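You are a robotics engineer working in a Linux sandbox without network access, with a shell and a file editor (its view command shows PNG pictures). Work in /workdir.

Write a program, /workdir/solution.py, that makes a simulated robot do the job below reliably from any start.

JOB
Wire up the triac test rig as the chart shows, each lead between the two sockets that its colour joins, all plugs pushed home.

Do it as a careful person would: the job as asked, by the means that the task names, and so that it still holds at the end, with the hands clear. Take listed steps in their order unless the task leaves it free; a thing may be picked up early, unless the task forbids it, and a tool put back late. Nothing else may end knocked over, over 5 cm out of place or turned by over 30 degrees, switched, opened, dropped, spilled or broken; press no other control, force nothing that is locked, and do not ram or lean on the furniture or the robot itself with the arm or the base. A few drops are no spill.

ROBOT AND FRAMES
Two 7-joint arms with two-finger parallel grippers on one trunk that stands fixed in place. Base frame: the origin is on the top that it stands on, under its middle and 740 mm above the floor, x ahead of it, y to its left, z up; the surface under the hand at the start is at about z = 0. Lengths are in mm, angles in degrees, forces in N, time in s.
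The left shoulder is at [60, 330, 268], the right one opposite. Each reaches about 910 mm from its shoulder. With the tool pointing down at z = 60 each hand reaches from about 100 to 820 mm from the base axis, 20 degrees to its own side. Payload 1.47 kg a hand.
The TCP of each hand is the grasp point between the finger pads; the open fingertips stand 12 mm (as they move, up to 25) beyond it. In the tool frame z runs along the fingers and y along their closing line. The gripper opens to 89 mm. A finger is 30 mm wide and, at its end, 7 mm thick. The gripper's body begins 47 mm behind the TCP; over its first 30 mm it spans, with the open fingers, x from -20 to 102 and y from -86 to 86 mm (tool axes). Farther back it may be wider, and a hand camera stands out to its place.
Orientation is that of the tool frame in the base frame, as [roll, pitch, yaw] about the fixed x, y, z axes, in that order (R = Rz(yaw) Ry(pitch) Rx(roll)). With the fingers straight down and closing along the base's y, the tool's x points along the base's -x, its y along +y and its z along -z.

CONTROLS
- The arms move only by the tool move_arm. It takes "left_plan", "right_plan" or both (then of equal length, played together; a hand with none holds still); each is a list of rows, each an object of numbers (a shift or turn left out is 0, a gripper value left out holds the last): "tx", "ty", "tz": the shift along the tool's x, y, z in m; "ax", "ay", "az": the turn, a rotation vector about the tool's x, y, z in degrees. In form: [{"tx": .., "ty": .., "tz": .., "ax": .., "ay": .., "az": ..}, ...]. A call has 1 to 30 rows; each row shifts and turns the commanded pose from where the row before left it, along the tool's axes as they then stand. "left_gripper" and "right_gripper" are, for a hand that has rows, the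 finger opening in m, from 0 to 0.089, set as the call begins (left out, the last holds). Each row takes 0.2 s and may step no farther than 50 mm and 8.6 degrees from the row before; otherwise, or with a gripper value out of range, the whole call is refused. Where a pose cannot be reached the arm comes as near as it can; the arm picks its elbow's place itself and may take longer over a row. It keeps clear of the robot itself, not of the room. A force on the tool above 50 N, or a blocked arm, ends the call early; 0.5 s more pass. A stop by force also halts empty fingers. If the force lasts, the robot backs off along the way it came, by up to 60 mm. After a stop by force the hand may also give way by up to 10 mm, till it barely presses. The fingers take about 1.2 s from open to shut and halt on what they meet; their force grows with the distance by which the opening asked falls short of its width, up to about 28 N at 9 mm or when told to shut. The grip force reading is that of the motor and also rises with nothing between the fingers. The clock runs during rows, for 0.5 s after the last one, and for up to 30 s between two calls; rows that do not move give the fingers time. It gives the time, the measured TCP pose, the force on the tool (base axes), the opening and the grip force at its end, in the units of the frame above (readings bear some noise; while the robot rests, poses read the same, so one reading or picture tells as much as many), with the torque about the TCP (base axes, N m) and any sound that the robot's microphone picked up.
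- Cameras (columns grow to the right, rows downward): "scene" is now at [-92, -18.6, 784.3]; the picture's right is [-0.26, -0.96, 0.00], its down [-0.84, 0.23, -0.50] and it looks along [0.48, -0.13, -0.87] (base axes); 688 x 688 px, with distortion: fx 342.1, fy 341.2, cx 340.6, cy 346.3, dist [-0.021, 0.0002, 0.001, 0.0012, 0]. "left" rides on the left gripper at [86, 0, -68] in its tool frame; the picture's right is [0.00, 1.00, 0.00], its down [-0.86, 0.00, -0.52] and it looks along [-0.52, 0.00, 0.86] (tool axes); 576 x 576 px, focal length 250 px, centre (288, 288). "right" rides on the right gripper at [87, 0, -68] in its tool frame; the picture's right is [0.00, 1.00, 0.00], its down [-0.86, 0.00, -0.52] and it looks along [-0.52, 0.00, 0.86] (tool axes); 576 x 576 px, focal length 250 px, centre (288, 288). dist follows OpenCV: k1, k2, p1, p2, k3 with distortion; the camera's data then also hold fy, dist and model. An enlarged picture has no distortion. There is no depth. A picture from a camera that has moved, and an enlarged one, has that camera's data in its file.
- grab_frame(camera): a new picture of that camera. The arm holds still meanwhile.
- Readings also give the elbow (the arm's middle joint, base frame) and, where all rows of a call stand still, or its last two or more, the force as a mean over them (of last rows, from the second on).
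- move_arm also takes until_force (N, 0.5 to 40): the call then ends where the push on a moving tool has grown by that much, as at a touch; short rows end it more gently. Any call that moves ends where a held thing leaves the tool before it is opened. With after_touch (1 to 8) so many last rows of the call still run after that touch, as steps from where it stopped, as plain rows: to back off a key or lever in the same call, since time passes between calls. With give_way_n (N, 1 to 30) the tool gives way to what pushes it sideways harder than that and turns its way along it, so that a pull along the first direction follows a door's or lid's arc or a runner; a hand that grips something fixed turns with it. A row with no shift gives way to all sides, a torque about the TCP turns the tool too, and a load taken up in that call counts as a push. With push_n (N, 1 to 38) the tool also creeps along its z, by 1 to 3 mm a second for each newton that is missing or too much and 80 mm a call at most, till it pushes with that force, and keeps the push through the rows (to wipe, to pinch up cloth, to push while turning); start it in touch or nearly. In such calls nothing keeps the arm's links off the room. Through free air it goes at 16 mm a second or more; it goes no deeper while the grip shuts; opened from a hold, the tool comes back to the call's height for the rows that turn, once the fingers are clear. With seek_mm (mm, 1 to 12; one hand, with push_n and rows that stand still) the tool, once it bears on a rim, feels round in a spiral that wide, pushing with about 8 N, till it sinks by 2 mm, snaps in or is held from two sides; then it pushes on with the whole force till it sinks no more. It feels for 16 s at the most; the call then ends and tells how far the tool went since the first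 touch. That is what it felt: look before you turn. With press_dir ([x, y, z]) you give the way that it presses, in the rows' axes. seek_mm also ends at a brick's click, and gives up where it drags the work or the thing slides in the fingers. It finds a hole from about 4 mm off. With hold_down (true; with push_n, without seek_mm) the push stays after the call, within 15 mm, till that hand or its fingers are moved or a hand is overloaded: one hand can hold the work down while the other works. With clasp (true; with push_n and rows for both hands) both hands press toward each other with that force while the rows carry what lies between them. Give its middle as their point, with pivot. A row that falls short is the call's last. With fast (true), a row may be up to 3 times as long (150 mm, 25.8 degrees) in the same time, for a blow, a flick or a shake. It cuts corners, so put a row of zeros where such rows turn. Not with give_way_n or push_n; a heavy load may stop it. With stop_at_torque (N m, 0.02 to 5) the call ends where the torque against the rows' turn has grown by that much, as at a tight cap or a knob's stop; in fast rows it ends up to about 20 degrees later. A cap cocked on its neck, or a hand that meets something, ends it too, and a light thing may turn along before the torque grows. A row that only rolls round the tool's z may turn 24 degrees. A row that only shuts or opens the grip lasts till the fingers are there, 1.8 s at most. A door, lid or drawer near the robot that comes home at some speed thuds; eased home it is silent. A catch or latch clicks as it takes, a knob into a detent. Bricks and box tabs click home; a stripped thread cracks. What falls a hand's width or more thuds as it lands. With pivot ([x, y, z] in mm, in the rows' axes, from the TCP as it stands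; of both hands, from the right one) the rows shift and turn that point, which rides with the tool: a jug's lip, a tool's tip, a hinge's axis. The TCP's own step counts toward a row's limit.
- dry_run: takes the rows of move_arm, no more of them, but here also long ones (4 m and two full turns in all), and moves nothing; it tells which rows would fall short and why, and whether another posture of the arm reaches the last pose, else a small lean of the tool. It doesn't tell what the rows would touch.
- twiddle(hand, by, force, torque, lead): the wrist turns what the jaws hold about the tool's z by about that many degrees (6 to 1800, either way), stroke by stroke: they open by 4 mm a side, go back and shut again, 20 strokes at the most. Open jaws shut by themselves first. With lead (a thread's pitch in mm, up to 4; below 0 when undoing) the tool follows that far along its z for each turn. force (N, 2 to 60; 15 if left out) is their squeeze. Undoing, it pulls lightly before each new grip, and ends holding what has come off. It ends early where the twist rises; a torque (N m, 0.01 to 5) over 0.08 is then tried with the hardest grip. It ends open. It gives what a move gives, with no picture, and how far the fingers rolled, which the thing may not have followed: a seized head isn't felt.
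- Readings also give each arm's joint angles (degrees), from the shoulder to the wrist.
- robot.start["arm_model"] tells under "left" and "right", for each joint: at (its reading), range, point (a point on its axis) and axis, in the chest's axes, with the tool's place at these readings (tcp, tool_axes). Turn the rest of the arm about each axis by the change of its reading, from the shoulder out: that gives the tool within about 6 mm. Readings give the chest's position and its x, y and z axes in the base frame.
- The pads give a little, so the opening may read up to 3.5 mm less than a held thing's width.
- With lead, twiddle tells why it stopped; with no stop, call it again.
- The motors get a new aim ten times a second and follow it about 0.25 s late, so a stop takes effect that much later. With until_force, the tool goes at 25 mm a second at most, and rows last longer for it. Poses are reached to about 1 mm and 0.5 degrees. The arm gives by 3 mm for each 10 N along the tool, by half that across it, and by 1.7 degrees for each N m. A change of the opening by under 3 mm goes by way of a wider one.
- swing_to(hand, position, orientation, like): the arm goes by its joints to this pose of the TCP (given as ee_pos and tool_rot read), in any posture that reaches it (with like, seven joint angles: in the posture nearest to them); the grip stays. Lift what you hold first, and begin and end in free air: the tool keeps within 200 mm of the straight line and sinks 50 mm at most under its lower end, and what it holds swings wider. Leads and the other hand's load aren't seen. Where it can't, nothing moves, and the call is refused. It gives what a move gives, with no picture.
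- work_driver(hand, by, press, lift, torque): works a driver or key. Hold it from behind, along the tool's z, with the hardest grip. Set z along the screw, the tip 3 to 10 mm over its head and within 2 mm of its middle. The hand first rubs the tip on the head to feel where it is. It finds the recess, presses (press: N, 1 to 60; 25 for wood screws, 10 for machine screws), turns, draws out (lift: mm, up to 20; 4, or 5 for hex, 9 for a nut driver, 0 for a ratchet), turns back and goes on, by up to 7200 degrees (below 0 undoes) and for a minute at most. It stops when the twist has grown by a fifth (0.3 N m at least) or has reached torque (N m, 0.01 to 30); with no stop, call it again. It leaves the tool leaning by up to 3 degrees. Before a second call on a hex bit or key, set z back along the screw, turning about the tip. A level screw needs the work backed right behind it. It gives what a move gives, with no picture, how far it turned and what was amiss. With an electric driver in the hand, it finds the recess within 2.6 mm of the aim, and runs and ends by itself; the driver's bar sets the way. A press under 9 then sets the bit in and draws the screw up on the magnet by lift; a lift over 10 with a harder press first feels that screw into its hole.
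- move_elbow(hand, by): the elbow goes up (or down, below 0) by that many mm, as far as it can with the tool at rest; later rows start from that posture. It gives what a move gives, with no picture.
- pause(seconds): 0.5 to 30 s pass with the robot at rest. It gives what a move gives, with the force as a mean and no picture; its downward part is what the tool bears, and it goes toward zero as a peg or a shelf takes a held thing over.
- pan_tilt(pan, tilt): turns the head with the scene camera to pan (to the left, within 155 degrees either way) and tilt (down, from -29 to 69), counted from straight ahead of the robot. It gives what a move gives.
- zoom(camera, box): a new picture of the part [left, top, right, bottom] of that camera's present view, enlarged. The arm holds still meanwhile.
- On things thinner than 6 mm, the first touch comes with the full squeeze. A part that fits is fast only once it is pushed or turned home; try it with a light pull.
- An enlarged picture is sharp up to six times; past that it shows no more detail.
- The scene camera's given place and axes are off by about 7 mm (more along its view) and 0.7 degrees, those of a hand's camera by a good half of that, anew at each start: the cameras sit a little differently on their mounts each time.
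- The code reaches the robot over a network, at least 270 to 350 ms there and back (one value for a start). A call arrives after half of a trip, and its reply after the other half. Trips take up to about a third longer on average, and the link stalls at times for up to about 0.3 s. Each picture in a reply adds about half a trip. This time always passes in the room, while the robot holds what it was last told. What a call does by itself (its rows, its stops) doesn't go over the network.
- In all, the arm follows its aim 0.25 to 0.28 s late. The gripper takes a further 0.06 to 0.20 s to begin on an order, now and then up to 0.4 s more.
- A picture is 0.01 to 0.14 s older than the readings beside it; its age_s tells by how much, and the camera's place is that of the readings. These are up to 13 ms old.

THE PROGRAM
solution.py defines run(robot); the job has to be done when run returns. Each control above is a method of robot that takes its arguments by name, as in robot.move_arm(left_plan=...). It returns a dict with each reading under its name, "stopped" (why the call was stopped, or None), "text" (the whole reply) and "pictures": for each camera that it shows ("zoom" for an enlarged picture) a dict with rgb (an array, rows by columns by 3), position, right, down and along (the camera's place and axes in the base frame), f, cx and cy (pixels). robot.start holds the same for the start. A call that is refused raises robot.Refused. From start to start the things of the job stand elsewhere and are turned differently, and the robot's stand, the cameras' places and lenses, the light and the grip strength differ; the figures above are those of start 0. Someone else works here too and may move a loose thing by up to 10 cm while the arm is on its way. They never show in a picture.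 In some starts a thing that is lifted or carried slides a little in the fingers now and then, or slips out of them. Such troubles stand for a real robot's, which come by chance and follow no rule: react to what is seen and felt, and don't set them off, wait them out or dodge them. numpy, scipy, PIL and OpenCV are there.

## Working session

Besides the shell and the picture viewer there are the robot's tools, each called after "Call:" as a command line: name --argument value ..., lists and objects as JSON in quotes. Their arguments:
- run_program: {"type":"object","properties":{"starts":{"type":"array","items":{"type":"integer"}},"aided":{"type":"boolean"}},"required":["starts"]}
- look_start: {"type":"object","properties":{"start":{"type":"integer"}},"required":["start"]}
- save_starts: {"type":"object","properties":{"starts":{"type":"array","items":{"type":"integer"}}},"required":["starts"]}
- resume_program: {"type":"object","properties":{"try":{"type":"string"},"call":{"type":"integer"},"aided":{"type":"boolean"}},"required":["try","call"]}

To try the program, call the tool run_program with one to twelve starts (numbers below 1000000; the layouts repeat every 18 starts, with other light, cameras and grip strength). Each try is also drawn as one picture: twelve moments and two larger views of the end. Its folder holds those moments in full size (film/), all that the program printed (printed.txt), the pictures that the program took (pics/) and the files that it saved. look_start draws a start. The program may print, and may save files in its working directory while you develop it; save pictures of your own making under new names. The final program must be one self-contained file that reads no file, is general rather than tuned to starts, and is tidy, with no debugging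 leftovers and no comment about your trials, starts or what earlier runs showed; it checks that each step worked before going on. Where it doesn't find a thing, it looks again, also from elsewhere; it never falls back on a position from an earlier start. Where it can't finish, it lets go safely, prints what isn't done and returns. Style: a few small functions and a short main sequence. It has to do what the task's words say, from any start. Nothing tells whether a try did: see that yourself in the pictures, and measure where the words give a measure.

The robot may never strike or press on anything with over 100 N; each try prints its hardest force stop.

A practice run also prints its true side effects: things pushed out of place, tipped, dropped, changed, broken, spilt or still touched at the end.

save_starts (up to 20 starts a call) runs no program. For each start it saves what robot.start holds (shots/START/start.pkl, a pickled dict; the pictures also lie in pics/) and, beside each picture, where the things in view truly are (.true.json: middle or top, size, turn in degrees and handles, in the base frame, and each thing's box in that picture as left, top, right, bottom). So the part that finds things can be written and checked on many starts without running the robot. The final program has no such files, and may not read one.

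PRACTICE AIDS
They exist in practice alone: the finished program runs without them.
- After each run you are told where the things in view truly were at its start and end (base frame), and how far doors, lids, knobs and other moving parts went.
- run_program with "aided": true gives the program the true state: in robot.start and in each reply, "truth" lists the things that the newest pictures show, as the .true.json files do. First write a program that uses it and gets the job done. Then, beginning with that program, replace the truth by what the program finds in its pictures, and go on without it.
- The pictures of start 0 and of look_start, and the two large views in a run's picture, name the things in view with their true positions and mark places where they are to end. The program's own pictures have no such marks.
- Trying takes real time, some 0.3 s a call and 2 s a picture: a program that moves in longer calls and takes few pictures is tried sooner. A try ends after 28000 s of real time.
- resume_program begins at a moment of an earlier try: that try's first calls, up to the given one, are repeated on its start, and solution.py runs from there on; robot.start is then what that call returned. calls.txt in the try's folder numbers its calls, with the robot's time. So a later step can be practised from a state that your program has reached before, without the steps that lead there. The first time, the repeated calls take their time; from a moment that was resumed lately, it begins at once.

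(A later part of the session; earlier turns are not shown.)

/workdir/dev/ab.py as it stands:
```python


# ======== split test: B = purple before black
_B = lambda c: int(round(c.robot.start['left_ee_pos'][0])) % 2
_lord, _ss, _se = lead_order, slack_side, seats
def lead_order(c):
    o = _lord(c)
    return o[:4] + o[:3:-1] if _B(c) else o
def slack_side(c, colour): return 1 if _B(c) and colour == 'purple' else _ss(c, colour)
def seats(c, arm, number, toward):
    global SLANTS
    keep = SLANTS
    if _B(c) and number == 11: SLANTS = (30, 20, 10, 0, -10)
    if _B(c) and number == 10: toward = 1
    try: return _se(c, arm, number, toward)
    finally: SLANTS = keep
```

```bash
cd /workdir; cat src/h_catch.py src/h_plug.py src/i_main.py
```

```text
# ---------------------------------------------------------------- passing the lead from hand to hand

# A plug that lies on the table cannot be held so that it can be plugged in; one that hangs from the other hand can.
UPRIGHT_AXES = turn(Y, -53) @ turn(Z, 180) @ DOWN
UPRIGHT = Pose(np.array([8.0, 0, 4]) - UPRIGHT_AXES @ [15, 0, 25.5], UPRIGHT_AXES)
WIDE = 36.0
HANG_LEAN = 10.0
MEETING = np.array([400.0, -15, 220])  # where the lead's free plug is to hang


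def dip_of(arm, lean):
    """How steeply the held plug points down when the tool leans back from it by an angle."""
    return np.degrees(np.arcsin(arm.hold.axes[0, 2])) + lean


def on_own_side(arm, spot, out, up, lean):
    """The held plug's pose, out from a spot toward the arm's side and up, pointing that way; the tool leans out."""
    return plug_pose(spot + turn(Z, arm.outward) @ [out, 0, up], arm.outward, dip_of(arm, lean))


def hanger(arm):
    """The held plug's pose in which the other plug hangs at the meeting place."""
    at, axes = on_own_side(arm, MEETING, 58, 294, HANG_LEAN)
    return Pose(at + 52 * axes[2, 0] * Z, axes)


def free_end(arm):
    """Where the other plug of the lead hangs."""
    at, axes = arm.plug
    return at - 58 * unit(axes[:, 0] * [1, 1, 0]) - (294 + 52 * axes[2, 0]) * Z


def hang(cell, arm):
    """Bring the lead to hang at the meeting place; after a setback, turned some other way."""
    if (np.abs(free_end(arm) - MEETING) < [60, 60, 12]).all() and not cell.setbacks:
        return
    arm.other.rest()
    if arm.height < CLEAR:
        hoist(cell, arm)
    angles = sorted((0, 30, -30, 60, -60), key=lambda angle: abs(angle) / 10 + cell.whim())
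    arm.reach(arm.carrying(*[orbited(hanger(arm), MEETING, Z, angle) for angle in angles]))


def facing(spot, heading, back):
    """The tool's pose, some way back from holding a plug that hangs at a spot."""
    return backed(compose(plug_pose(spot, heading, 90), UPRIGHT), back)


def look_from(cell, arm, spot, headings, back, half):
    for heading in headings:
        goal = facing(spot, arm.outward + heading, back)
        if cell.make_room({arm: [goal]}, WIDE):
            arm.move(goal)
            return arm.snap(spot, half)
    raise Setback("the hand cannot get round the hanging plug")


def fit_hanging(views, colour, plug, rolls=(0,)):
    """The pose of the hanging plug that fits the views near a first guess."""
    outline = Outline(views, colour, plug, 5)
    fits = [outline.fit(Pose(plug.at, plug.axes @ turn(X, roll)), "xyzrdh") for roll in rolls]
    fit = min(fits, key=lambda fit: fit.cost)
    shares = outline.match(fit)
    if shares[-1] < 0.55 or sorted(shares)[1] < 0.68:
        raise Setback("the plug is not seen to hang still")
    return fit.pose


def see_hanging(cell, arm, colour, spot):
    """The pose of the plug that hangs near a spot, and the three views that tell it."""
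    arm.reach([facing(spot, arm.outward, 160)])
    views = [arm.snap(spot, 115), look_from(cell, arm, spot, (32, 22, 14), 150, 115)]
    hints = plug_spots(views[0], colour, plug_pose(spot, arm.outward, 90), 100, 72, 0.45)[:6]
    plugs = [rough_plug(views, colour, hint, range(-90, 90, 3), "xyzdh") for hint in hints]
    merits = [(min(Outline(views, colour, plug).match(Fit(plug, 0, 0))) - length(plug.at - spot) / 400, plug)
              for plug in plugs if (np.abs(plug.at - spot) < [110, 110, 75]).all()]
    merit, plug = max(merits, key=first_item, default=(0, None))
    if merit < 0.25:
        raise Setback("no plug is seen hanging")
    views.append(look_from(cell, arm, plug.at, (-32, -22, -14), 90, 50))
    return fit_hanging(views, colour, plug, (0, 30, -30)), views


def awkwardness(arm, plug):
    """How ill a side of the hanging plug suits the hand: by the way it faces, and by the cable's nearness."""
    cable = Box(plug.at - plug.axes[:, 0] * [10, 10, 0] + 150 * Z, np.eye(3), np.array([2, 2, 90]))
    room = hand_room(compose(plug, UPRIGHT), WIDE, partial(gaps, boxes=[cable]))
    toward = plug.axes[:, 2] @ turn(Z, arm.outward) @ X
    return 3 * max(14 - room, 0) + 20 * (1 - toward) if room > -2 and toward > 0.3 else np.inf


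def closing_in(arm, plug):
    grasp = compose(plug, UPRIGHT)
    return [facing(plug.at, arm.outward, 100), backed(grasp, 80), grasp]


def recentred(pose, plug, angle, part=1.0):
    """Where a pose gets to when the lead is turned about its hanging plug and that is brought to the meeting place."""
    return pose if angle is None else shifted(orbited(pose, plug.at, Z, angle * part), (MEETING - plug.at) * part)


def plan_catch(cell, arm, plug, angles):
    """By which of the angles the other hand has to turn the lead (None: leave it), and the side to take then."""
    holder, choices = arm.other, []
    for angle, roll in product(angles, range(0, 360, 90)):
        side = recentred(Pose(plug.at, plug.axes @ turn(X, roll)), plug, angle)
        choices.append((awkwardness(arm, side) + (0 if angle is None else 20 + abs(angle) / 10), angle, side))
    for cost, angle, side in sorted(choices, key=first_item):
        turning = [recentred(holder.pose, plug, angle, part) for part in (0.5, 1, 1)]
        if cost < np.inf and cell.make_room({holder: turning, arm: closing_in(arm, side)}, WIDE):
            return angle, side
    raise Setback("the plug hangs turned out of the hand's reach")


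def close_on(cell, arm, colour, plug):
    """With the fingers round the plug: see how it hangs between them now, and grip it."""
    view = arm.snap(plug.at, 30)
    view.on_hand = False
    outline = Outline([view], colour, plug, 6)
    fit = outline.fit(plug, "xyz")
    along, across, nearer = (fit.pose.at - plug.at) @ plug.axes
    pushed = -nearer - 2.2 if nearer < -6.2 else 0.0
    if outline.match(fit)[0] < 0.6 or max(abs(along), abs(across)) > 8 or pushed > 16:
        raise Setback("the plug is not between the fingers")
    arm.move(shifted(arm.pose, plug.axes @ [along + 0.45 * pushed, across, 0]))
    arm.grip(0)
    arm.hold = shifted(UPRIGHT, np.array([0.45, 0, 1]) * pushed)
    arm.ready = arm.holds() and 10.5 < arm.read("opening") < 13 and pushed < 9
    if not arm.ready:
        if arm.other.ready:
            let_go(cell, [arm], WIDE)
        raise Setback("the plug does not sit square in the fingers")


def catch(cell, arm, colour):
    """Take the plug that hangs from the other hand, square on two of its sides."""
    holder = arm.other
    hang(cell, holder)
    arm.grip(WIDE)
    plug, views = see_hanging(cell, arm, colour, free_end(holder))
    angle, side = plan_catch(cell, arm, plug, [None, *range(-90, 91, 30)])
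    if angle is not None:
        arm.move(facing(MEETING, arm.outward, 160))
        holder.move(*[recentred(holder.pose, plug, angle, part) for part in (0.5, 1)])
        plug, views = see_hanging(cell, arm, colour, MEETING)
        _, side = plan_catch(cell, arm, plug, [None])
    arm.move(*closing_in(arm, side)[:2])
    plug = fit_hanging(views + [arm.snap(side.at, 45)], colour, side)
    grasp = compose(plug, UPRIGHT)
    arm.move(backed(grasp, 25), grasp, step=20)
    close_on(cell, arm, colour, plug)


def hand_over(cell, arm):
    """With both plugs held: let this arm's plug down while the other goes up, and leave it hanging."""
    other = arm.other
    for out, angle, lean in product((0, 25), (0, 35, -35), (30, 16, 45)):
        level = max(np.cos(np.radians(dip_of(arm, lean))), 0)
        stops = (130, 150), (10 + 70 * level, 25 + 45 * level + out)
        down = [on_own_side(arm, MEETING, aside + out, up, lean) for aside, up in stops]
        ways = {arm: arm.carrying(*[orbited(plug, plug.at, Z, angle) for plug in down]),
                other: other.carrying(on_own_side(other, MEETING, 70, 130, 15), hanger(other))}
        if cell.make_room(ways):
            cell.move(ways, step=25)
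            let_go(cell, [arm], WIDE)
            return arm.move(backed(arm.pose, 90), step=20)
    let_go(cell, [min(cell.arms, key=lambda hand: hand.height)], WIDE)
    raise Setback("the hands find no way to change places")


def lay_down(cell, arm):
    """Lay the lead that the arm holds on the table, to the left of the rig."""
    hang(cell, arm)
    for aside, lean in product((190, 230), (6, 25)):
        places = [(400, 500), (400, 300), (250, 45)]
        way = arm.carrying(*[on_own_side(arm, np.array([x, cell.rig.at[1] + aside, 0]), 0, z, lean) for x, z in places])
        if cell.make_room({arm: way}):
            return arm.move(*way, until_force=8)
    raise Setback("the hand finds no way down to the table")


# ---------------------------------------------------------------- plugging in

SLANTS = (10, 0, 20, -10, 30, -20)
NARROW = 24.0
ABOVE = 245.0  # a tool height that is clear of the loops of the leads that are plugged in


def in_socket(number, heading):
    """The pose, on the rig, of a plug that is home."""
    return plug_pose(SOCKETS[number] + SHOULDER_X * Z, heading, 90)


def hand_heading(arm, slant):
    """The heading from a plug toward the hand that holds it: to the arm's own side, turned to the front by slant."""
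    return (90 + slant) * -arm.mirror[1]


def rise(cell, arms):
    """Take hands straight up, slowly. One that a cable holds back dips, steps aside and tries again."""
    starts = {arm: arm.pose for arm in arms}
    if cell.move({arm: [raised(arm.pose, ABOVE)] for arm in arms}, step=2.5, until_force=3):
        return
    for arm in arms:
        for force, aside in zip((3, 3, 3, 4, 6, 10, 20), cycle((0, 90, -90))):
            if arm.move(raised(arm.pose, ABOVE), step=2.5, until_force=force):
                break
            arm.move(raised(arm.pose, max(starts[arm].at[2], arm.height - 15)), step=8)
            arm.move(shifted(arm.pose, turn(Z, arm.outward + aside) @ [25, 0, 0]), step=3, until_force=force)


def slack_side(cell, colour):
    """Where a lead's slack is to fall, clear of the other sockets: 1 for the rig's back, -1 for its front."""
    return 1 if (SOCKETS[cell.wiring[colour], 0] > 0).all() else -1


def seats(cell, arm, number, toward):
    """The poses of a plug in a socket that leave the arm's hand room, the best first."""
    slants = sorted(SLANTS, key=lambda slant: 3 * SLANTS.index(slant) + cell.whim())
    plugs = [compose(cell.rig, in_socket(number, hand_heading(arm, slant * toward))) for slant in slants]
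    fixed = partial(gaps, boxes=cell.obstacles())
    return [plug for plug in plugs if hand_room(*arm.carrying(plug), NARROW, fixed) > 0.5]


def lowering(cell, seat, bow):
    """A plug's way to just over its socket. Its tail leans to the back at first, so that the slack falls there."""
    back, left, _ = cell.rig.axes.T
    return [shifted(orbited(seat, seat.at, left, bow * part), up * Z + bow / 5 * part * back)
            for part, up in ((1, 160), (1, 115), (0.3, 60), (0, 26))]


def ways_down(cell, arm, colour, bow):
    """Seats that the arm can get to, each with the tool's way: high over the rig and well to its side, down, and up."""
    numbers, toward = cell.wiring[colour], slack_side(cell, colour)
    apart = SOCKETS[numbers].mean(0) + [0, -105 * arm.mirror[1], 215]
    for seat in seats(cell, arm, numbers[arm is cell.right], toward):
        for slant in (-22, -8, 8):
            spread = compose(cell.rig, plug_pose(apart, hand_heading(arm, slant * toward), 90))
            way = arm.carrying(spread, *lowering(cell, seat, bow), seat)
            if arm.can_go(way + [raised(way[-1], ABOVE)]):
                yield seat, way
                break


def plan_lowering(cell, colour):
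    """Each plug's seat, and each tool's way to it."""
    for bow in (50, 30, 0) if slack_side(cell, colour) > 0 else (0,):
        for pair in product(*[islice(ways_down(cell, arm, colour, bow), 2) for arm in cell.arms]):
            ways = {arm: way for arm, (_, way) in zip(cell.arms, pair)}
            if cell.make_room(ways, NARROW):
                return [seat for seat, _ in pair], ways
    cell.arms[cell.setbacks % 2].ready = False
    raise Setback("the hands find no way to the sockets")


def feel_for_socket(arm, seat):
    """Lower the pin into the socket, feeling round where it meets the panel; tells whether it has gone in."""
    for off in (0, 6, -6):
        aim = shifted(seat, off * seat.axes[:, 2])
        arm.move(*arm.carrying(shifted(aim, 21 * Z)))
        arm.move(*arm.carrying(shifted(aim, -2 * Z)), step=4, until_force=3)
        if arm.plug.at[2] > seat.at[2] + 12:
            arm.press(2, 9, seek_mm=8)
        if arm.plug.at[2] < seat.at[2] + 12 or not arm.holds():
            return arm.holds()
        arm.move(shifted(arm.pose, 7 * Z))
    return False


def push_home(cell, arm, seat):
    """Push a plug into its socket till it snaps; if it sticks, once more with the fingers higher up on it."""
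    cell.heard = ""
    if not feel_for_socket(arm, seat):
        return False
    for attempt in range(4):
        if attempt == 2:
            arm.grip(NARROW - 4)
            arm.move(shifted(arm.pose, 6 * Z))
            arm.grip(0)
            arm.hold = shifted(arm.hold, -6 * X)
        if not arm.holds():
            return False
        arm.press(8, 22, give_way_n=2)
        if "snap" in cell.heard:
            return True
    return False


def draw_out(cell, arms):
    for arm in arms:
        arm.move(shifted(arm.pose, 26 * Z), step=4, give_way_n=2, until_force=30)
        arm.relax()
    rise(cell, arms)


def plug_in(cell, colour):
    """Push both plugs home; the hands let go only when both are."""
    pair, ways = plan_lowering(cell, colour)
    cell.move({arm: way[:1] for arm, way in ways.items()}, step=25)
    if track_rig(cell):
        raise Setback("the rig has moved")
    try:
        if not cell.move({arm: way[1:-1] for arm, way in ways.items()}, step=10, until_force=6):
            raise Setback("the hands meet something on their way down")
        for arm, seat in zip(cell.arms, pair):
            arm.ready = push_home(cell, arm, seat)
            if not arm.ready:
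                raise Setback("a plug does not go home")
    except Setback:
        draw_out(cell, [arm for arm in cell.arms if arm.holds()])
        raise
    for number, seat in zip(cell.wiring[colour], pair):
        cell.seats[number], cell.plugged[number] = compose(inverse(cell.rig), seat), 0.0
    let_go(cell, cell.arms, NARROW)
    rise(cell, cell.arms)


# ---------------------------------------------------------------- checking and mending

def views_of_rig(cell):
    """Slanting views of the rig from its front left and its front right."""
    views, spot = [], cell.rig.at + 15 * Z
    for arm, yaws in zip(cell.arms, ((-30, -15, 0), (30, 15, 0))):
        with suppress(Setback):
            arm.reach(looking(spot, 310, yaws, (-35, -25, -15)))
            views.append(arm.snap(spot, 120))
            arm.rest()
    return views


def check_plugs(cell):
    """See which plugs are still in their sockets, and how high they stand."""
    rest(cell)
    track_rig(cell)
    views, heights = views_of_rig(cell), {}
    if len(views) < 2:
        raise Setback("the plugs cannot be looked at")
    for colour, number in [(c, n) for c in COLOURS for n in cell.wiring[c] if n in cell.seats]:
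        plug = compose(cell.rig, cell.seats[number])
        outline = Outline(views, colour, plug)
        fit = outline.fit(outline.fit(plug, "z", 1.0).pose, "xyzr")
        off = fit.pose.at - plug.at
        if max(outline.match(fit)) > 0.55 and length(off[:2]) < 6 and off[2] > -5:
            heights[number] = off[2]
    usual = np.clip(np.median([0, *heights.values()]), -1.5, 1.5)
    cell.plugged = {number: height - usual for number, height in heights.items()}


def grip_standing(cell, arm, number):
    """Come down on a plug that stands in its socket, and grip it."""
    plug = shifted(compose(cell.rig, cell.seats[number]), max(cell.plugged[number], 0) * Z)
    arm.other.rest()
    arm.grip(NARROW)
    for angle in sorted((0, 15, -15, 90, -90), key=lambda angle: abs(angle) / 8 + cell.whim()):
        grasp = orbited(compose(plug, UPRIGHT), plug.at, Z, angle)
        postures = list(arm.entries([raised(grasp, ABOVE + 20), grasp], NARROW))
        if postures:
            break
    arm.swing(postures)
    arm.move(grasp, step=4, until_force=5)
    if length(arm.pose.at - grasp.at) > 8:
        raise Setback("the fingers met something on their way to the plug")
    arm.grip(0)
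    if not arm.holds():
        raise Setback("the fingers closed on nothing")


def mend(cell, colour):
    """Push home a plug that stands too high; but if the lead's other end has come out, draw it out to begin anew."""
    wanted = cell.wiring[colour] if cell.empty(colour) else cell.unfinished(colour)
    arm, number = next((a, n) for a, n in zip(cell.arms, cell.wiring[colour]) if n in wanted and n in cell.plugged)
    grip_standing(cell, arm, number)
    if cell.empty(colour):
        del cell.plugged[number]
        arm.hold, arm.ready = UPRIGHT, False
        return draw_out(cell, [arm])
    arm.press(8, 22, give_way_n=2)
    cell.plugged[number] = 0.0
    let_go(cell, [arm], NARROW)
    return rise(cell, [arm])


# ---------------------------------------------------------------- the job

TROUBLES = Setback, ValueError, ArithmeticError, cv2.error
TRIES, TURNS = 7, 3  # setbacks before a lead is laid aside; times that a lead is taken in hand


def survey(cell):
    """Learn where the wall, the rig, the chart and the leads are, and adjust the hands' cameras."""
    first = cell.robot.start["pictures"]["right"]
    cell.wall = find_wall(View(first)) + 10
    let_go(cell, cell.arms, OPEN)
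    for _ in range(3):
        rest(cell)
        find_rig_and_chart(cell)
        adjust_camera(cell, cell.left)
        for spot in stations(cell)[3:6]:
            glance(cell, spot)
        adjust_camera(cell, cell.right)
        cell.wall = find_wall(View(first, cell.right.camera_fix)) + 4
        glance(cell, stations(cell)[0])
        if not track_rig(cell):
            return


def advance(cell, colour):
    """Take the step that is next for a lead, going by how its ends are held."""
    holding = sorted((arm for arm in cell.arms if arm.hold), key=lambda arm: -arm.height)
    unready = [arm for arm in holding if not arm.ready]
    if not all(arm.holds() for arm in holding):
        raise Setback("a plug has slipped out of the fingers")
    if len(holding) == 1:
        catch(cell, holding[0].other, colour)
    elif unready:
        hand_over(cell, unready[0])
    elif holding:
        plug_in(cell, colour)
    elif len(cell.empty(colour)) == 2:
        pick_up(cell, colour)
    else:
        mend(cell, colour)


def withdraw(cell, arm):
    """Open a hand and take it away from the table, the rig or the hanging lead."""
    with suppress(Setback):
        let_go(cell, [arm], NARROW if arm.height < 150 else WIDE)
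        if arm.height < 150:
            rise(cell, [arm])
        elif length(arm.pose.at - MEETING) < 130:
            arm.move(backed(arm.pose, 90), step=20)


def put_aside(cell):
    """Leave both hands empty, with the lead on the table."""
    for arm in sorted(cell.arms, key=lambda arm: arm.height):
        if arm.hold and not arm.other.hold:
            with suppress(Setback):
                lay_down(cell, arm)
        withdraw(cell, arm)


def wire_lead(cell, colour):
    """Work on a lead till it is plugged in, and tell whether it is."""
    for cell.setbacks in range(TRIES):
        try:
            while cell.unfinished(colour):
                advance(cell, colour)
            return True
        except TROUBLES as why:
            print(f"The {colour} lead: {why}.")
            for arm in cell.arms:
                if not (arm.hold and arm.holds()):
                    withdraw(cell, arm)
    put_aside(cell)
    return False


def lead_order(cell):
    """By the right-hand socket, the back row first: so the fewest cables are in the hands' way."""
    return sorted(cell.wiring, key=lambda colour: cell.wiring[colour][1])


def wire_all(cell):
    """Wire lead after lead, checking all plugs after each; a lead that had to be laid aside waits for the others."""
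    turns, failures = Counter(), Counter()
    while todo := [colour for colour in lead_order(cell) if cell.unfinished(colour) and turns[colour] < TURNS]:
        colour = min(todo, key=failures.__getitem__)
        turns[colour] += 1
        failures[colour] += not wire_lead(cell, colour)
        with suppress(*TROUBLES):
            check_plugs(cell)


def run(robot):
    cell = Cell(robot)
    try:
        survey(cell)
        wire_all(cell)
        rest(cell)
    except TROUBLES as why:
        print(f"Giving up: {why}.")
    undone = [colour for colour in COLOURS if not cell.wiring or cell.unfinished(colour)]
    print(f"Not done: the {', '.join(undone)} lead." if undone else "All leads are plugged in.")
```

```bash
cd /workdir; cat dev/log.py; cat dev/t_kin.py; cat dev/sum.sh; cat dev/lib.py; cat dev/t_chk.py; ls runs | tail -30
```

```text
# ======== dev logging
import pickle, time, traceback, sys, io
np.set_printoptions(precision=1, suppress=True, linewidth=170)
_LOG = []; _N = [0]; _CELL = [None]
def log(*a):
    c = _CELL[0]
    line = '[%d %.0f] ' % (_N[0], c.reply['time_s'] if c else 0) + ' '.join(str(x) for x in a)
    with open('log.txt', 'a') as f: f.write(line + '\n')
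_init = Cell.__init__
def _i(self, robot): _init(self, robot); _CELL[0] = self
Cell.__init__ = _i
_call = Cell.call
CAP = 1800
class Cap(BaseException): pass
_CTX = ['']
def _c(self, name, **kw):
    if self.reply['time_s'] > CAP: raise Cap('time cap')
    try: r = _call(self, name, **kw)
    except Setback as e:
        log('REFUSED', name, str(e)[:200]); raise
    finally: _N[0] += 1
    extra = [l for l in r['text'].split('\n') if 'heard' in l or 'first touch' in l or 'short' in l]
    if r['stopped'] or extra:
        who = sys._getframe(1)
        while who.f_code.co_name in ('play', 'move', 'press', '_pl', 'take_posture', 'swing_to', '<genexpr>', 'swing', 'reach'): who = who.f_back
        log('    @' + who.f_code.co_name, name[:5], {k: v for k, v in kw.items() if 'plan' not in k and k not in ('press_dir','like','orientation','position')}, str(r['stopped'])[11:50], [e[:230].replace('the left tool went since the first ','').replace('the right tool went since the first ','') for e in extra],
            *[(a.side[0], a.pose.at.round(), a.read('wrist_force')) for a in self.arms if r['stopped'] and a.side + '_plan' in kw])
    return r
Cell.call = _c
def _state(name):
    c = _CELL[0]
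    d = {k: getattr(c, k) for k in ('wall', 'wiring', 'plugged')}
    d['seats'] = {n: tuple(p) for n, p in c.seats.items()}
    d['rig'], d['chart'], d['covered'] = tuple(c.rig), tuple(c.chart), np.packbits(c.covered)
    d['arms'] = {a.side: (a.camera_fix, a.white) for a in (c.left, c.right)}
    d['reply'] = {k: v for k, v in c.reply.items() if k not in ('pictures', 'arm_model')}
    pickle.dump(d, open('state_%04d_%s.pkl' % (_N[0], name), 'wb'))
_snap = Arm.snap
def _s(self, spot, half):
    v = _snap(self, spot, half); v.tag = '%04d' % _N[0]
    cv2.imwrite('v%s.png' % v.tag, v.picture['rgb'][..., ::-1])
    pickle.dump(({k: x for k, x in v.picture.items() if k != 'rgb'}, self.camera_fix, self.white, spot, _CELL[0].reply.get('truth')), open('v%s.pkl' % v.tag, 'wb'))
    return v
Arm.snap = _s
def _truth(colour, at):
    best = None
    for t in _CELL[0].reply.get('truth') or []:
        if t['name'] == colour + ' plug' and length(np.array(t['centre']) - at) < 15: best = t
    return best
def _wrap(name, before=None, after=None):
    f = globals()[name]
    def g(*a, **k):
        if before: before(*a, **k)
        t = time.process_time(); r = f(*a, **k)
        if after: after(r, time.process_time() - t, *a, **k)
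        return r
    globals()[name] = g
def _ps(p): return None if p is None else '%s h%.0f' % (p.at.round(), np.degrees(np.arctan2(*(p.axes[:, 0] if abs(p.axes[2, 0]) < .7 else p.axes[:, 2])[1::-1])) % 360)
def _err(colour, p):
    t = _truth(colour, p.at)
    return 'no truth' if t is None else 'err %s tilt %.0f/%s yaw %.0f/%.0f' % ((p.at + 4 * p.axes[:, 0] - t['centre']) @ p.axes, np.degrees(np.arccos(min(1, -p.axes[2, 0]))), t['tilt'], heading_of(p.axes[:, 1]) % 90, t['yaw'] % 90)
def _settled(r, dt, cell, colour, views, p):
    if r is None: return log('  settle none', colour, _ps(p), [v.tag for v in views])
    log('  plug', colour, _ps(r.pose), 'crowd %.2f' % r.crowding, [v.tag for v in views], _err(colour, r.pose))
AIDED = lambda: 'truth' in _CELL[0].reply
def _inhand(arm, colour, tag):
    if AIDED(): arm.snap(arm.plug.at, 45)
    log('  INHAND', tag, arm.side, _err(colour, arm.plug), 'open', arm.read('opening'), arm.read('gripper_force'), 'F', arm.read('wrist_force'))
_hv = Cell.head_view; _TAG = ['x']
def _h(c, spot, half):
    v = _hv(c, spot, half); cv2.imwrite('h%04d_%s.png' % (_N[0], _TAG[0]), v.picture['rgb'][..., ::-1]); _TAG[0] = 'x'; return v
Cell.head_view = _h
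def _head(c, tag): _TAG[0] = tag; c.head_view(c.rig.at + 30 * Z, 220)
_COL = [None]
_wrap('settle', after=_settled)
_wrap('survey', after=lambda r, dt, c: (log('survey rig', c.rig.at, 'wall', c.wall, 'chart', c.chart.at, c.left.camera_fix, c.right.camera_fix, {k: [(round(float(h[0]), 2), *h[1].at[:2].round().tolist()) for h in v] for k, v in c.hints.items()}), _state('survey')))
_wrap('wire_lead', before=lambda c, colour: (log('LEAD', colour, sorted(c.plugged)), _COL.__setitem__(0, colour)))
_wrap('glance', before=lambda c, spot: log('  glance', spot))
_wrap('track_rig', after=lambda r, dt, c: r and log('RIGMOVED', c.drift.at, '%.1f' % heading_of(c.drift.axes[:, 0])))
_wrap('plan_pick', after=lambda p, dt, arm, picks: log('  PICK %.1fs' % dt, arm.side, len(picks), p and (_ps(p.plug.pose), 'toolz', p.hold.axes[:, 2].round(2).tolist(), 'shift %.0f open %.0f' % ((p.hold.at + 25.5 * p.hold.axes[:, 2])[0], p.opening), 'q', p.posture.round())))
_wrap('take', after=lambda r, dt, c, arm, *a: log('  gripped', arm.read('opening'), arm.read('gripper_force'), 'F', arm.read('wrist_force')))
_om = Outline.match; _SH = [None]
def _omm(o, fit): _SH[0] = r = _om(o, fit); _SH.append((fit.pose, r)); return r
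Outline.match = _omm
_fh = fit_hanging
def fit_hanging(views, colour, plug, rolls=(0,)):
    try: return _fh(views, colour, plug, rolls)
    finally: p, s = _SH[-1]; log('  hanging', _ps(p), np.round(s, 2).tolist(), [v.tag for v in views], _err(colour, p))
_wrap('catch', before=lambda c, arm, colour: log(' CATCH', arm.side), after=lambda r, dt, c, arm, colour: log('  caught pushed %.1f' % (arm.hold.at - UPRIGHT.at)[2], arm.read('opening')))
_wrap('plan_catch', after=lambda r, dt, c, arm, plug, angles: log('  plan %.1fs' % dt, r[0], _ps(r[1]), 'awk %.0f' % awkwardness(arm, r[1])))
_wrap('hand_over', before=lambda c, arm: log(' HANDOVER', arm.side))
_wrap('plug_in', before=lambda c, colour: (log(' PLUGIN'), _TAG.__setitem__(0, 'spread')))
_BOW = [0]
_wrap('lowering', before=lambda c, s, b: _BOW.__setitem__(0, b))
_wrap('plan_lowering', after=lambda r, dt, c, colour: log('  seats %.1fs' % dt, 'bow', _BOW[0], [_ps(p) for p in r[0]]))
_mr = Cell.make_room
def _m(c, ways, opening=OPEN):
    q0 = [(a.joints, a.pose.at) for a in c.arms]; r = _mr(c, ways, opening)
    for a, (q, at) in zip(c.arms, q0):
        if length(a.joints - q) > 3: log('   swivel', a.side, (a.joints - q).round(), a.pose.at - at)
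    return r
Cell.make_room = _m
_press = Arm.press; _SEAT = [None]
def _pr(self, rows, force, **o):
    b = self.plug.at - _SEAT[0].at if self.hold and _SEAT[0] else None; at = self.pose.at
    _press(self, rows, force, **o); log('    press', force, 'from', b, 'by', self.pose.at - at, 'F', self.read('wrist_force'))
Arm.press = _pr
_wrap('push_home', before=lambda c, arm, seat: (_SEAT.__setitem__(0, seat), arm is c.left and _head(c, 'over'), _inhand(arm, _COL[0], 'over')), after=lambda r, dt, c, arm, seat: log('  PUSH', r, arm.plug.at - seat.at, 'F', arm.read('wrist_force'), 'open', arm.read('opening')))
_wrap('draw_out', before=lambda c, arms: (log('  DRAWOUT'), _head(c, 'fail'), [a.snap(a.plug.at + 10 * -Z, 60) for a in arms]))
_wrap('mend', before=lambda c, colour: log(' MEND', colour))
_wrap('put_aside', before=lambda c: log(' PUTASIDE'))
def _checked(r, dt, c):
    nums = [n for col in COLOURS for n in c.wiring[col] if n in c.seats]; fits = _SH[-len(nums):] if nums else []
    out = []
    for n, (p, s) in sorted(zip(nums, fits)):
        col = next(k for k, v in c.wiring.items() if n in v); t = _truth(col, c.socket(n) + 10 * Z)
        out.append('%d:%s(%.1f,%.1f|%.2f,%.2f|%s)' % (n, '%.1f' % c.plugged[n] if n in c.plugged else 'MISSING', *(p.at - c.socket(n))[:2], *s, t and round(t['centre'][2] - 58, 1)))
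    log('CHECK %.1fs' % dt, *out); _state('check')
_wrap('check_plugs', before=lambda c: _TAG.__setitem__(0, _COL[0]), after=_checked)
_print = print
def print(*a):
    e = sys.exc_info()[1]
    log('PRINT', *a, '' if e is None or isinstance(e, Setback) else 'Error ' + traceback.format_exc()[-700:]); (_print(*a) if a[0].startswith(('Not', 'All', 'Giv')) else None)
_run = run
def run(robot):
    try: _run(robot)
    except BaseException:
        log('CAP' if sys.exc_info()[0] is Cap else traceback.format_exc()[-1500:]); _print(traceback.format_exc()[-40:])
# kinematic dry run of the whole job with a fake robot:  t_kin.py "[0,3]" seed [v]   env M=meeting  X=1 also tests mend/lay_down
exec(open('/workdir/dev/t_plan0.py').read().split("if __name__")[0])
import os
rng=np.random.default_rng(int(sys.argv[2]) if len(sys.argv)>2 else 0)
def setq(c,arm,q):
    p=arm.links(q)[1]; s=arm.side
    c.reply={**c.reply,s+'_joint angles':q,s+'_ee_pos':p.at,s+'_tool_rot':Rotation.from_matrix(p.axes).as_euler('xyz',True)}
STAT={}
def call(c,name,**k):
    c.reply={**c.reply,'stopped':None,'text':'snap'}; c.heard='snap'
    if name=='swing_to': setq(c,getattr(c,k['hand']),np.array(k['like'])); STAT['t']+=3
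    if name=='move_arm':
        n=max(len(k.get(a.side+'_plan',[])) for a in c.arms); STAT['t']+=.2*n+.9
        for i in range(n):
            for a in c.arms:
                rows=k.get(a.side+'_plan')
                if not rows or not rows[i]: continue
                r=list(rows[i].values()); g=compose(a.pose,Pose(np.array(r[:3])*1000,spin(np.radians(r[3:])))); q=a.solve(a.joints,g,12)
                assert length(r[:3])<.05 and length(r[3:])<8.6
                if q is None or (q<LOW-3).any() or (q>HIGH+3).any(): print('   !! short',STAT['step'],a.side,a.joints.round()); raise Setback('short')
                setq(c,a,q); a.cell.reply[a.side+'_ee_pos']=g.at
                if i%3==0:
                    rm=a.room([q],20)
                    if rm<-4 and STAT.get('said')!=STAT['step']: STAT['said']=STAT['step']; print('   !! room %.0f'%rm,STAT['step'],a.side,a.pose.at.round(),q.round())
            ends=[a.plug for a in c.arms if a.hold]
            if len(ends)==2:
                d=length(ends[0].at-45*ends[0].axes[:,0]-ends[1].at+45*ends[1].axes[:,0]); STAT['d'][STAT['step']]=max(STAT['d'].get(STAT['step'],0),round(d))
        for a in c.arms:
            if a.side+'_gripper' in k: g=k[a.side+'_gripper']*1000; c.reply[a.side+'_opening']=max(g,12); c.reply[a.side+'_gripper_force']=28*(g==0)
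    return c.reply
Cell.call=call
class NV: pass
Arm.snap=lambda *a: NV()
track_rig=lambda c: False
def take(cell,arm,colour,pick):
    arm.swing([pick.posture]); g=compose(pick.plug.pose,pick.hold); arm.move(backed(g,90),g); arm.hold,arm.ready=pick.hold,False; arm.grip(0)
    z=pick.hold.axes; print('  ',colour,arm.side[0],pick.plug.pose.at[:2].round(),'lean %.0f'%np.degrees(np.arcsin(z[0,2])),'flip'*int(z[0,0]<0),'shift %.0f'%(pick.hold.at+25.5*z[:,2])[0],'open %.0f'%pick.opening,end=' ')
HP=[None]; TILT=float(os.environ.get('TILT',12)); KEEP=[None]
def plug_spots_(*a):
    if KEEP[0] is not None: KEEP[0]=None; return [HP[0]]
    c=STAT['c']; at=a[2].at+rng.normal(0,[16,16,8]); p=plug_pose(at,rng.uniform(0,360),90); HP[0]=Pose(at,spin(np.radians(rng.normal(0,TILT,3)))@p.axes); return [HP[0]]
def wrap(n):
    f=globals()[n]
    def g(*a,**k): STAT['step']=n; return f(*a,**k)
    globals()[n]=g
for n in('catch','hand_over','plug_in','pick_up','mend','lay_down','views_of_rig'): wrap(n)
_pc=plan_catch
def plan_catch(c,arm,plug,angles):
    a,s=_pc(c,arm,plug,angles)
    if a is not None: KEEP[0]=a; HP[0]=s; _p('turn',a,end=' ')
    return a,s
_lo=lowering
def lowering(c,s,b): STAT['bow']=b; return _lo(c,s,b)
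_pl=plan_lowering
def plan_lowering(c,col):
    t=time.time(); r=_pl(c,col); STAT['spread']=[round(heading_of(-w[0].axes[:,2]@c.rig.axes)%360) for w in r[1].values()],round(time.time()-t); return r
_mr=Cell.make_room
def mr(c,ways,opening=OPEN):
    q0=[a.joints for a in c.arms]; r=_mr(c,ways,opening)
    for a,q in zip(c.arms,q0):
        if length(a.joints-q)>1: _p('[sw %s %s %.0f]'%(STAT['step'][:4],a.side[0],length(a.joints-q)),end='')
    if not r and VERB:
        paths = in_step([[arm.pose] + way for arm, way in ways.items()], 25)
        P={arm: arm.follow(arm.joints, path[1:]) for arm, path in zip(ways, paths)}
        for a in ways:
            for i,q in enumerate(P[a]):
                o=P[a.other][i] if a.other in P else a.other.joints
                if q is None or (q<LOW).any() or (q>HIGH).any(): print('      no',STAT['step'],a.side,i,len(P[a]),'limit',P[a][i-1]); break
                if o is not None and (o>LOW).all() and (o<HIGH).all() and a.room([q],opening,[o])<=0:
                    B=a.balls(q,opening); sp=gaps(B[:,:3],c.obstacles())-B[:,3]; k=sp.argmin()
                    print('      no',STAT['step'],a.side,i,len(P[a]),'room %.0f'%a.room([q],opening,[o]),'obst ball',k,B[k].round(),'%.0f'%sp[k],'other %.0f'%apart(B[None],a.other.balls(o,OPEN)[None]),q.round()); break
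    return r
VERB=len(sys.argv)>3
Cell.make_room=mr
if 'M' in os.environ: MEETING[:]=eval(os.environ['M'])
_p=print
def print(*a,**k):
    if 'lead:' in str(a[0]):
        STAT['n']=STAT.get('n',0)+1; _p('\n     **',*a,*([(x.pose.at.round(),x.joints.round(),x.room([x.joints])) for x in STAT['c'].arms] if VERB else []),end=' ')
        if STAT['n']%3==0: raise StopIteration
    else: _p(*a,**k)
if 'PB' in os.environ: exec(open('/workdir/dev/ab.py').read()); _B=lambda c:1
real=(plug_spots,rough_plug,Outline)
class FO:
    def __init__(s,*a): pass
    def match(s,f): return [1,1]
    def fit(s,p,*f): return Fit(p,0,0)
fit_hanging=lambda v,c,p,rolls=0:p
for s in eval(sys.argv[1]):
    plug_spots,rough_plug,Outline=real
    c,V=fake_cell(s); STAT.update(t=0,d={},c=c); print(s,c.rig.at.round(),round(heading_of(c.rig.axes[:,0])),'wall',round(c.wall)); T0=time.time()
    for a in c.arms: setq(c,a,REST[a.side])
    P={}
    for side,spot,cols in(('right',np.array([280,-380,6.]),("red","yellow","purple")),('left',np.array([280,120,6.]),("black","blue","green"))):
        vs=[V[side+'z0'],V[side+'z1']]; note_floor(c,vs)
        for col in cols:
            ps=[settle(c,col,vs,rough_plug(vs,col,h,range(0,-95,-3),'xyzh')) for h in plug_spots(vs[0],col,plug_pose(spot,0),260) if vs[1].sees(h.at+CROSS).all()]
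            P[col]=sorted(filter(None,ps),key=lambda p:p.crowding)
    plug_spots,rough_plug,Outline=plug_spots_,(lambda v,c,h,*a:h),FO
    search=lambda c,col:[P[col]]
    order=lead_order(c)
    for col in order:
        STAT['colour']=col
        if not P[col]: print('  ',col,'not in the stored views'); c.plugged.update({m:0 for m in c.wiring[col]}); continue
        STAT['n']=0
        with suppress(StopIteration): wire_lead(c,col)
        print('spread',STAT.get('spread'),[m in c.plugged and round(heading_of(c.seats[m].axes[:,2])%360) for m in c.wiring[col]],'bow',STAT.get('bow'),flush=True)
        for a in c.arms: a.hold=None
        try: check_plugs(c)
        except Setback as e: print('   check:',e)
        for a in c.arms: setq(c,a,REST[a.side])
    print('   t',round(STAT['t']),STAT['d'],'cpu',round(time.time()-T0))
    if 'X' in os.environ:
        for col in order:
            for arm,m in zip(c.arms,c.wiring[col]):
                if m not in c.seats: continue
                c.plugged[m]=4; c.setbacks=0
                try: mend(c,col); _p(m,round(heading_of(-arm.pose.axes[:,2]@c.rig.axes)%360),end='; ')
                except Setback as e: _p(m,e,end='; '); c.plugged[m]=0
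        for arm in c.arms:
            rest(c); arm.hold=UPRIGHT; arm.grip(0)
            try: lay_down(c,arm); _p('laid',arm.side,end=' ')
            except Setback as e: _p('lay',arm.side,e)
            withdraw(c,arm)
        _p()
#!/bin/bash
# sum.sh run [starts]: setbacks and odd sounds
r=$1; shift; for d in $(ls -d /workdir/runs/${r}_start* | sort -V); do k=${d##*start}; if [ $# -gt 0 ] && [[ ! " $* " =~ " $k " ]]; then continue; fi; echo "== $k"; grep -E "LEAD|PRINT|pop|thud|PUSH False|Error|CAP|'until_force': (6|20)|REFUSED|MEND|MISSING|RIGMOVED|DRAWOUT|PUTASIDE|@rise" $d/log.txt | sed -E "s/ +/ /g; s/move_ //; s/PRINT The [a-z]+ lead: //; s/LEAD ([a-z]+) .*/\U\1/; s/REFUSED swing_to.*/refused/; s/^\[([0-9]+) [0-9]+\]/\1/; s/@rise.*/@rise/; /CHECK/{s/ [0-9]+:-?[0-9.]+\([^)]*\)//g; s/\([^)]*\)//g; s/CHECK [0-9.]+s//}; s/(@[a-z_]+) .*heard: ([a-z]+).*/\1 \2/" | cut -c1-80 | awk '{n=$1; $1=""; if ($0==p) c++; else {if (c) printf " x%d", c+1; c=0; printf "%s%s%s", (NR>1?"; ":""), n, $0}; p=$0} END {if (c) printf " x%d", c+1; print ""}'; done
import sys,time,glob,pickle; sys.path.insert(0,'/workdir/dev')
exec(''.join(open(f).read() for f in sorted(glob.glob('/workdir/src/*.py'))))
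np.set_printoptions(precision=1,suppress=True,linewidth=170)
def load(f): return pickle.load(open(f,'rb'))
def tile(ims,cols,out='/tmp/a.png',size=None):
    ims=[np.clip(i,0,255).astype(np.uint8) for i in ims]; ims=[np.dstack([i]*3) if i.ndim==2 else i for i in ims]
    if size: ims=[cv2.resize(i,None,fx=size/max(i.shape[:2]),fy=size/max(i.shape[:2]),interpolation=cv2.INTER_AREA) for i in ims]
    h=max(i.shape[0] for i in ims); w=max(i.shape[1] for i in ims)
    ims=[np.pad(i,((0,h-i.shape[0]),(0,w-i.shape[1]),(0,0))) for i in ims]
    while len(ims)%cols: ims.append(np.zeros_like(ims[0]))
    cv2.imwrite(out,np.vstack([np.hstack(ims[i:i+cols]) for i in range(0,len(ims),cols)])[...,::-1])
def data(s): return load(f'/workdir/runs/{"012" if s<9 else "013"}_start{s}/data.pkl')
def calibrated(s):
    D=data(s); hv=View(D['head'][0],on_hand=False)
    hs=see_sockets(hv,np.array([380.,-160,PANEL]),(220,320),1.0); rig=compose(rows_pose(hs),Pose(-SOCKETS.mean(0),np.eye(3)))
    S=[(v,see_sockets(v,rig.at,(110,150),.5)) for v in (View(D['cal%d'%k][0]) for k in range(3))]
    lf,rig=calibrate(S,rig,False)
    hf,_=calibrate([(hv,hs)],rig,True)
    v=View(D['calr'][0]); rf,_=calibrate([(v,see_sockets(v,rig.at,(110,150),.5))],rig,True)
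    V={k:View(p,hf if k.startswith('head') else rf if k.startswith(('right','calr')) else lf,not k.startswith('head')) for k,(p,_) in D.items()}
    W={c:np.median(V[c].colours(sheet(rig.at,X,Y,(60,100),4)),(0,1)) for c in('cal0','calr','head')}
    for k,v in V.items(): v.white=W['head' if k.startswith('head') else 'calr' if k.startswith(('right','calr')) else 'cal0']
    return D,V,rig,(lf,rf,hf)
def true_plugs(s):
    import json
    T={}
    D=data(s); lists=[r.get('truth',[]) for _,r in D.values()]+[json.load(open(f'/workdir/shots/{s}/pics/000_{c}.true.json'))['things'] for c in('scene','left','right')]
    for l in lists:
        for t in l:
            if t['name'].endswith(' plug'):
                a=np.radians(t['yaw']+270); T[tuple(np.round(np.array(t['centre'])[:2]/6))]=(t['name'].split()[0],np.array(t['centre']),np.array([np.cos(a),np.sin(a),0]),t['tilt'])
    return list(T.values())
def lview(run,n):
    import os
    while not os.path.exists(f'/workdir/runs/{run}/v{n:04d}.png'): n+=1
    pic,fix,white,spot,truth=load(f'/workdir/runs/{run}/v{n:04d}.pkl'); pic['rgb']=cv2.imread(f'/workdir/runs/{run}/v{n:04d}.png')[...,::-1].copy()
    v=View(pic,fix,white=white); v.spot,v.truth,v.tag=spot,truth,'%04d'%n; return v
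def overlay(v,colour,pose,half=36):
    ray=unit(pose.at-v.at); side=unit(np.cross(ray,Z)); pts=sheet(pose.at,np.cross(side,ray),-side,(half,half),.2)
    im=v.colours(pts)*1.4; g=outside(pose,v.at,unit(pts-v.at).reshape(-1,3)).reshape(im.shape[:2]); m=np.dstack([v.like(colour,pts)*255]*3)
    for i in (im,m): i[np.abs(g)<.1]=(255,0,255)
    return np.vstack([im,m])
from lib import *
import re,os
rows=[]
for f in sorted(glob.glob('/workdir/runs/022_start*/state_*_check.pkl')):
    run=f.split('/')[-2]; n=int(f[-14:-10]); d=load(f); rig=Pose(*d['rig'])
    ns=[int(x[-8:-4]) for x in sorted(glob.glob(f'/workdir/runs/{run}/v*.png'))]; ns=[x for x in ns if x<=n][-2:]
    V=[lview(run,k) for k in ns]
    for num,s in d['seats'].items():
        col=next(k for k,v in d['wiring'].items() if num in v); p=compose(rig,Pose(*s))
        out=[]
        for v in V:
            ray=unit(p.at-v.at); side=unit(np.cross(ray,Z))
            pts=sheet(p.at-4*Z,Z,side,(8,3),1.0)
            out.append(v.like(col,pts).mean())
        rows.append((max(out),run[4:],n,num,col,np.round(out,2).tolist()))
rows.sort()
for r in rows[:22]: print(*r[1:])
print(len(rows),np.percentile([r[0] for r in rows],[5,10,25,50]))
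017_start2
017_start3
017_start4
017_start9
018_start0
018_start1
018_start14
018_start15
018_start2
018_start3
018_start4
018_start5
018_start7
018_start9
019_start2
020_start2
021_start2
022_start0
022_start1
022_start10
022_start11
022_start12
022_start13
022_start15
022_start16
022_start17
022_start6
022_start8
022_start9
023_start15
```

```bash
cd /workdir; cp -r src dev/src_022; sed -n 1,75p runs/022_start6/log.txt | cut -c1-260
```

```text
[16 23]   glance [ 221.  -106.6    0. ]
[19 27]   glance [260.  143.4   0. ]
[22 34]   glance [260. 240.   0.]
[38 68]   glance [ 280. -360.    0.]
[42 73] survey rig [ 381.  -106.6   48. ] wall -490.0 chart [ 662.2 -195.4  112.9] [ 1.4 -4.1 -4.   0.3  0.   0.2] [-2.2  0.7 -2.3  0.1  0.   0.5] {'red': [(0.77, 220.0, -270.0), (0.75, 210.0, -233.0)], 'yellow': [(0.77, 203.0, -364.0), (0.76, 184.0, -330.0)],
[42 73] LEAD red []
[43 73]   glance [ 219.5 -270.5    0. ]
[49 88]   plug red [ 220. -270.    6.] h193 crowd 0.00 ['0046', '0049'] err [-0.4  0.2  0. ] tilt 90/90 yaw 13/13
[49 88]   plug red [ 212. -233.    6.] h193 crowd 0.02 ['0046', '0049'] err [0.2 0.1 0. ] tilt 90/91 yaw 13/13
[49 88]   PICK 0.7s right 56 ('[ 220. -270.    6.] h193', 'toolz', [0.42, 0.0, -0.91], 'shift 0 open 26', 'q', array([-27., -33.,  40., 147.,  17.,  86., -15.]))
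[54 99]   plug red [ 220. -270.    6.] h193 crowd 0.00 ['0046', '0049', '0054'] err [-0.3 -0.   0. ] tilt 90/90 yaw 13/13
[57 106]   gripped 11.7 24.8 F [-0.1 -0.8  0.5]
[57 106]  CATCH left
[69 148]   hanging [405. -14. 209.] h74 [0.92, 0.96, 0.97] ['0063', '0066', '0069'] err [ 0.2 -0.1 -0.5] tilt 11/10 yaw 73/75
[69 148]   plan 0.1s None [405. -14. 209.] h74 awk 27
[72 152]   hanging [405. -14. 209.] h75 [0.94, 0.95, 0.98, 0.96] ['0063', '0066', '0069', '0072'] err [ 0.2 -0.1 -0.5] tilt 11/10 yaw 74/75
[77 160]   caught pushed 0.0 12.0
[77 160]  HANDOVER right
[80 168]  CATCH right
[90 184]   hanging [428.  -4. 232.] h230 [0.9, 0.82, 0.75] ['0084', '0087', '0090'] err [ 0.9 -0.6 -0. ] tilt 30/32 yaw 56/50
[91 187]    swivel right [ 20.   5. -15.   1. -10.  -8.   6.] [-0.2  0.2 -0.2]
[91 187]   plan 0.2s None [428.  -4. 232.] h326 awk 7
[94 191]   hanging [428.  -4. 232.] h326 [0.88, 0.87, 0.84, 0.88] ['0084', '0087', '0090', '0094'] err [ 0.7  0.  -0.6] tilt 30/32 yaw 50/50
[99 199]   caught pushed 0.0 12.1
[99 199]  PLUGIN
[99 199]   seats 0.7s bow 50 ['[420. -53.  62.] h95', '[ 411. -166.   62.] h255']
[105 215]   INHAND over left err [-0.2  0.4 -1.4] tilt 0/2 yaw 5/5 open 12.0 24.8 F [ 0.5  0.4 -0.1]
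[107 219]     @feel_for_socket move_ {'until_force': 3} row 5 (left hand): the force on the too [] ('l', array([420., -45.,  93.]), array([ 1.1,  0.2, -3. ]))
[108 221]     @_pr move_ {'push_n': 22, 'give_way_n': 2}  ['heard: snap']
[109 222]     press 22 from [0.1 0.2 9.6] by [ 0.1 -0.7 -9.5] F [ 0.9 -0.2 -0.5]
[109 222]   PUSH True [ 0.2 -0.5  0.1] F [ 0.9 -0.2 -0.5] open 12.0
[111 223]   INHAND over right err [ 0.4 -0.4  0.3] tilt 0/2 yaw 75/75 open 12.1 25.0 F [-0.1 -0.2 -0.6]
[113 226]     @feel_for_socket move_ {'until_force': 3} row 4 (right hand): the force on the to [] ('r', array([ 410., -174.,   96.]), array([-0.7, -1.7, -0.2]))
[114 240]     @_pr move_ {'push_n': 9, 'seek_mm': 8} row 2 (right hand): it sank and bears a ['touch: [-0.6, 0.6, -5.5]', 'heard: snap'] ('r', array([ 409., -173.,   84.]), array([-0.4, -0.1,  0.8]))
[115 241]     press 9 from [ 0.2 -0.2 12.7] by [ -0.5   0.7 -12.2] F [-0.9 -0.1 -0.5]
[117 244]     press 22 from [0.  0.9 0.7] by [ 0.3 -0.7 -1.8] F [0.1 0.7 0.6]
[117 244]   PUSH True [ 0.2  0.5 -1. ] F [0.1 0.7 0.6] open 12.1
[132 295] CHECK 2.7s 1:0.6(-1.4,0.8|0.95,0.94|0.0) 4:-0.1(-0.8,0.6|0.94,0.95|0.0)
[132 295] LEAD yellow [1, 4]
[133 295]   glance [ 201. -364.    0.]
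[139 308]   plug yellow [ 203. -364.    6.] h208 crowd 0.00 ['0136', '0139'] err [0.5 0.  0. ] tilt 90/90 yaw 28/28
[139 308]   plug yellow [ 186. -331.    6.] h208 crowd 0.01 ['0136', '0139'] err [-0.2 -0.4  0. ] tilt 90/90 yaw 28/28
[139 308]   PICK 1.6s right 68 ('[ 203. -364.    6.] h208', 'toolz', [0.71, 0.0, -0.71], 'shift 0 open 26', 'q', array([-66., -29.,  75., 139.,   7.,  91., 146.]))
[144 318]   plug yellow [ 203. -364.    6.] h208 crowd 0.00 ['0136', '0139', '0144'] err [ 0.5 -0.   0. ] tilt 90/90 yaw 28/28
[147 325]   gripped 11.7 24.7 F [0.3 1.  0.6]
[147 325]  CATCH left
[159 367]   hanging [389. -23. 209.] h33 [0.96, 0.88, 0.83] ['0153', '0156', '0159'] err [-0.1 -0.2  0.4] tilt 3/4 yaw 33/34
[159 367]   plan 0.1s None [389. -23. 209.] h33 awk 8
[162 373]   hanging [389. -23. 209.] h33 [0.93, 0.91, 0.94, 0.91] ['0153', '0156', '0159', '0162'] err [-0.  -0.1  0.4] tilt 3/4 yaw 33/34
[167 381]   caught pushed 5.0 12.2
[167 381]  HANDOVER right
[170 389]  CATCH right
[180 402]   hanging [422.  -1. 231.] h306 [0.83, 0.88, 0.91] ['0174', '0177', '0180'] err [-1.2 -0.3 -0.7] tilt 33/33 yaw 37/39
[180 402]   plan 0.1s None [422.  -1. 231.] h217 awk 14
[183 408]   hanging [422.  -1. 231.] h218 [0.83, 0.88, 0.84, 0.85] ['0174', '0177', '0180', '0183'] err [-1.  -0.9  0.3] tilt 33/33 yaw 37/39
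[188 416]   caught pushed 0.0 12.0
[188 416]  PLUGIN
[189 419]    swivel right [ -2. -13.   4.   2.  -5.   7.  15.] [-0.2 -0.3  0.1]
[189 419]   seats 1.1s bow 50 ['[417. -90.  62.] h95', '[ 408. -204.   62.] h255']
[192 427]     @plug_in move_ {'until_force': 6} row 7 (right hand): the arm was blocked [] ('l', array([435., -65., 251.]), array([ 0. ,  0.2, -0.8])) ('r', array([ 422., -227.,  253.]), array([0. , 0.3, 0.3]))
[192 427]   DRAWOUT
[202 443] PRINT The yellow lead: the hands meet something on their way down. 
[202 443]  PLUGIN
[202 443]   seats 2.4s bow 30 ['[417. -90.  62.] h85', '[ 408. -204.   62.] h255']
[208 460]   INHAND over left err [ 1.7  0.  -4.7] tilt 0/2 yaw 85/85 open 12.2 24.9 F [ 0.1 -0.1  0.2]
[210 463]     @feel_for_socket move_ {'until_force': 3} row 4 (left hand): the force on the too [] ('l', array([419., -78.,  96.]), array([0.9, 0.2, 0.4]))
[211 471]     @_pr move_ {'push_n': 9, 'seek_mm': 8} row 2 (left hand): it sank and bears ag ['touch: [-0.1, -4.2, -10.8]'] ('l', array([418., -82.,  85.]), array([ 0.1, -0.4,  0.2]))
[212 472]     press 9 from [ 0.4  0.3 14.5] by [ -0.6  -4.2 -10.7] F [0.6 0.  0. ]
[213 475]     @_pr move_ {'push_n': 22, 'give_way_n': 2}  ['heard: snap']
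[214 476]     press 22 from [-0.3 -4.2  4. ] by [ 0.3  0.5 -5.4] F [ 0.1 -0.4  0.7]
[214 476]   PUSH True [ 0.  -3.9 -1.2] F [ 0.1 -0.4  0.7] open 12.2
[216 477]   INHAND over right err [-2.8  0.3  0.6] tilt 0/1 yaw 75/75 open 12.0 24.7 F [-0.3 -0.3  0.1]
[218 480]     @feel_for_socket move_ {'until_force': 3} row 4 (right hand): the force on the to [] ('r', array([ 407., -211.,   96.]), array([ 1. , -0.4, -1.7]))
[219 493]     @_pr move_ {'push_n': 9, 'seek_mm': 8} row 2 (right hand): it sank and bears a ['touch: [0.4, -0.2, -5.1]'] ('r', array([ 407., -211.,   87.]), array([ 0.1, -0.1,  0.7]))
[220 494]     press 9 from [ 0.2  0.6 12.6] by [ 0.7 -0.2 -9. ] F [0.4 0.6 0.3]
```

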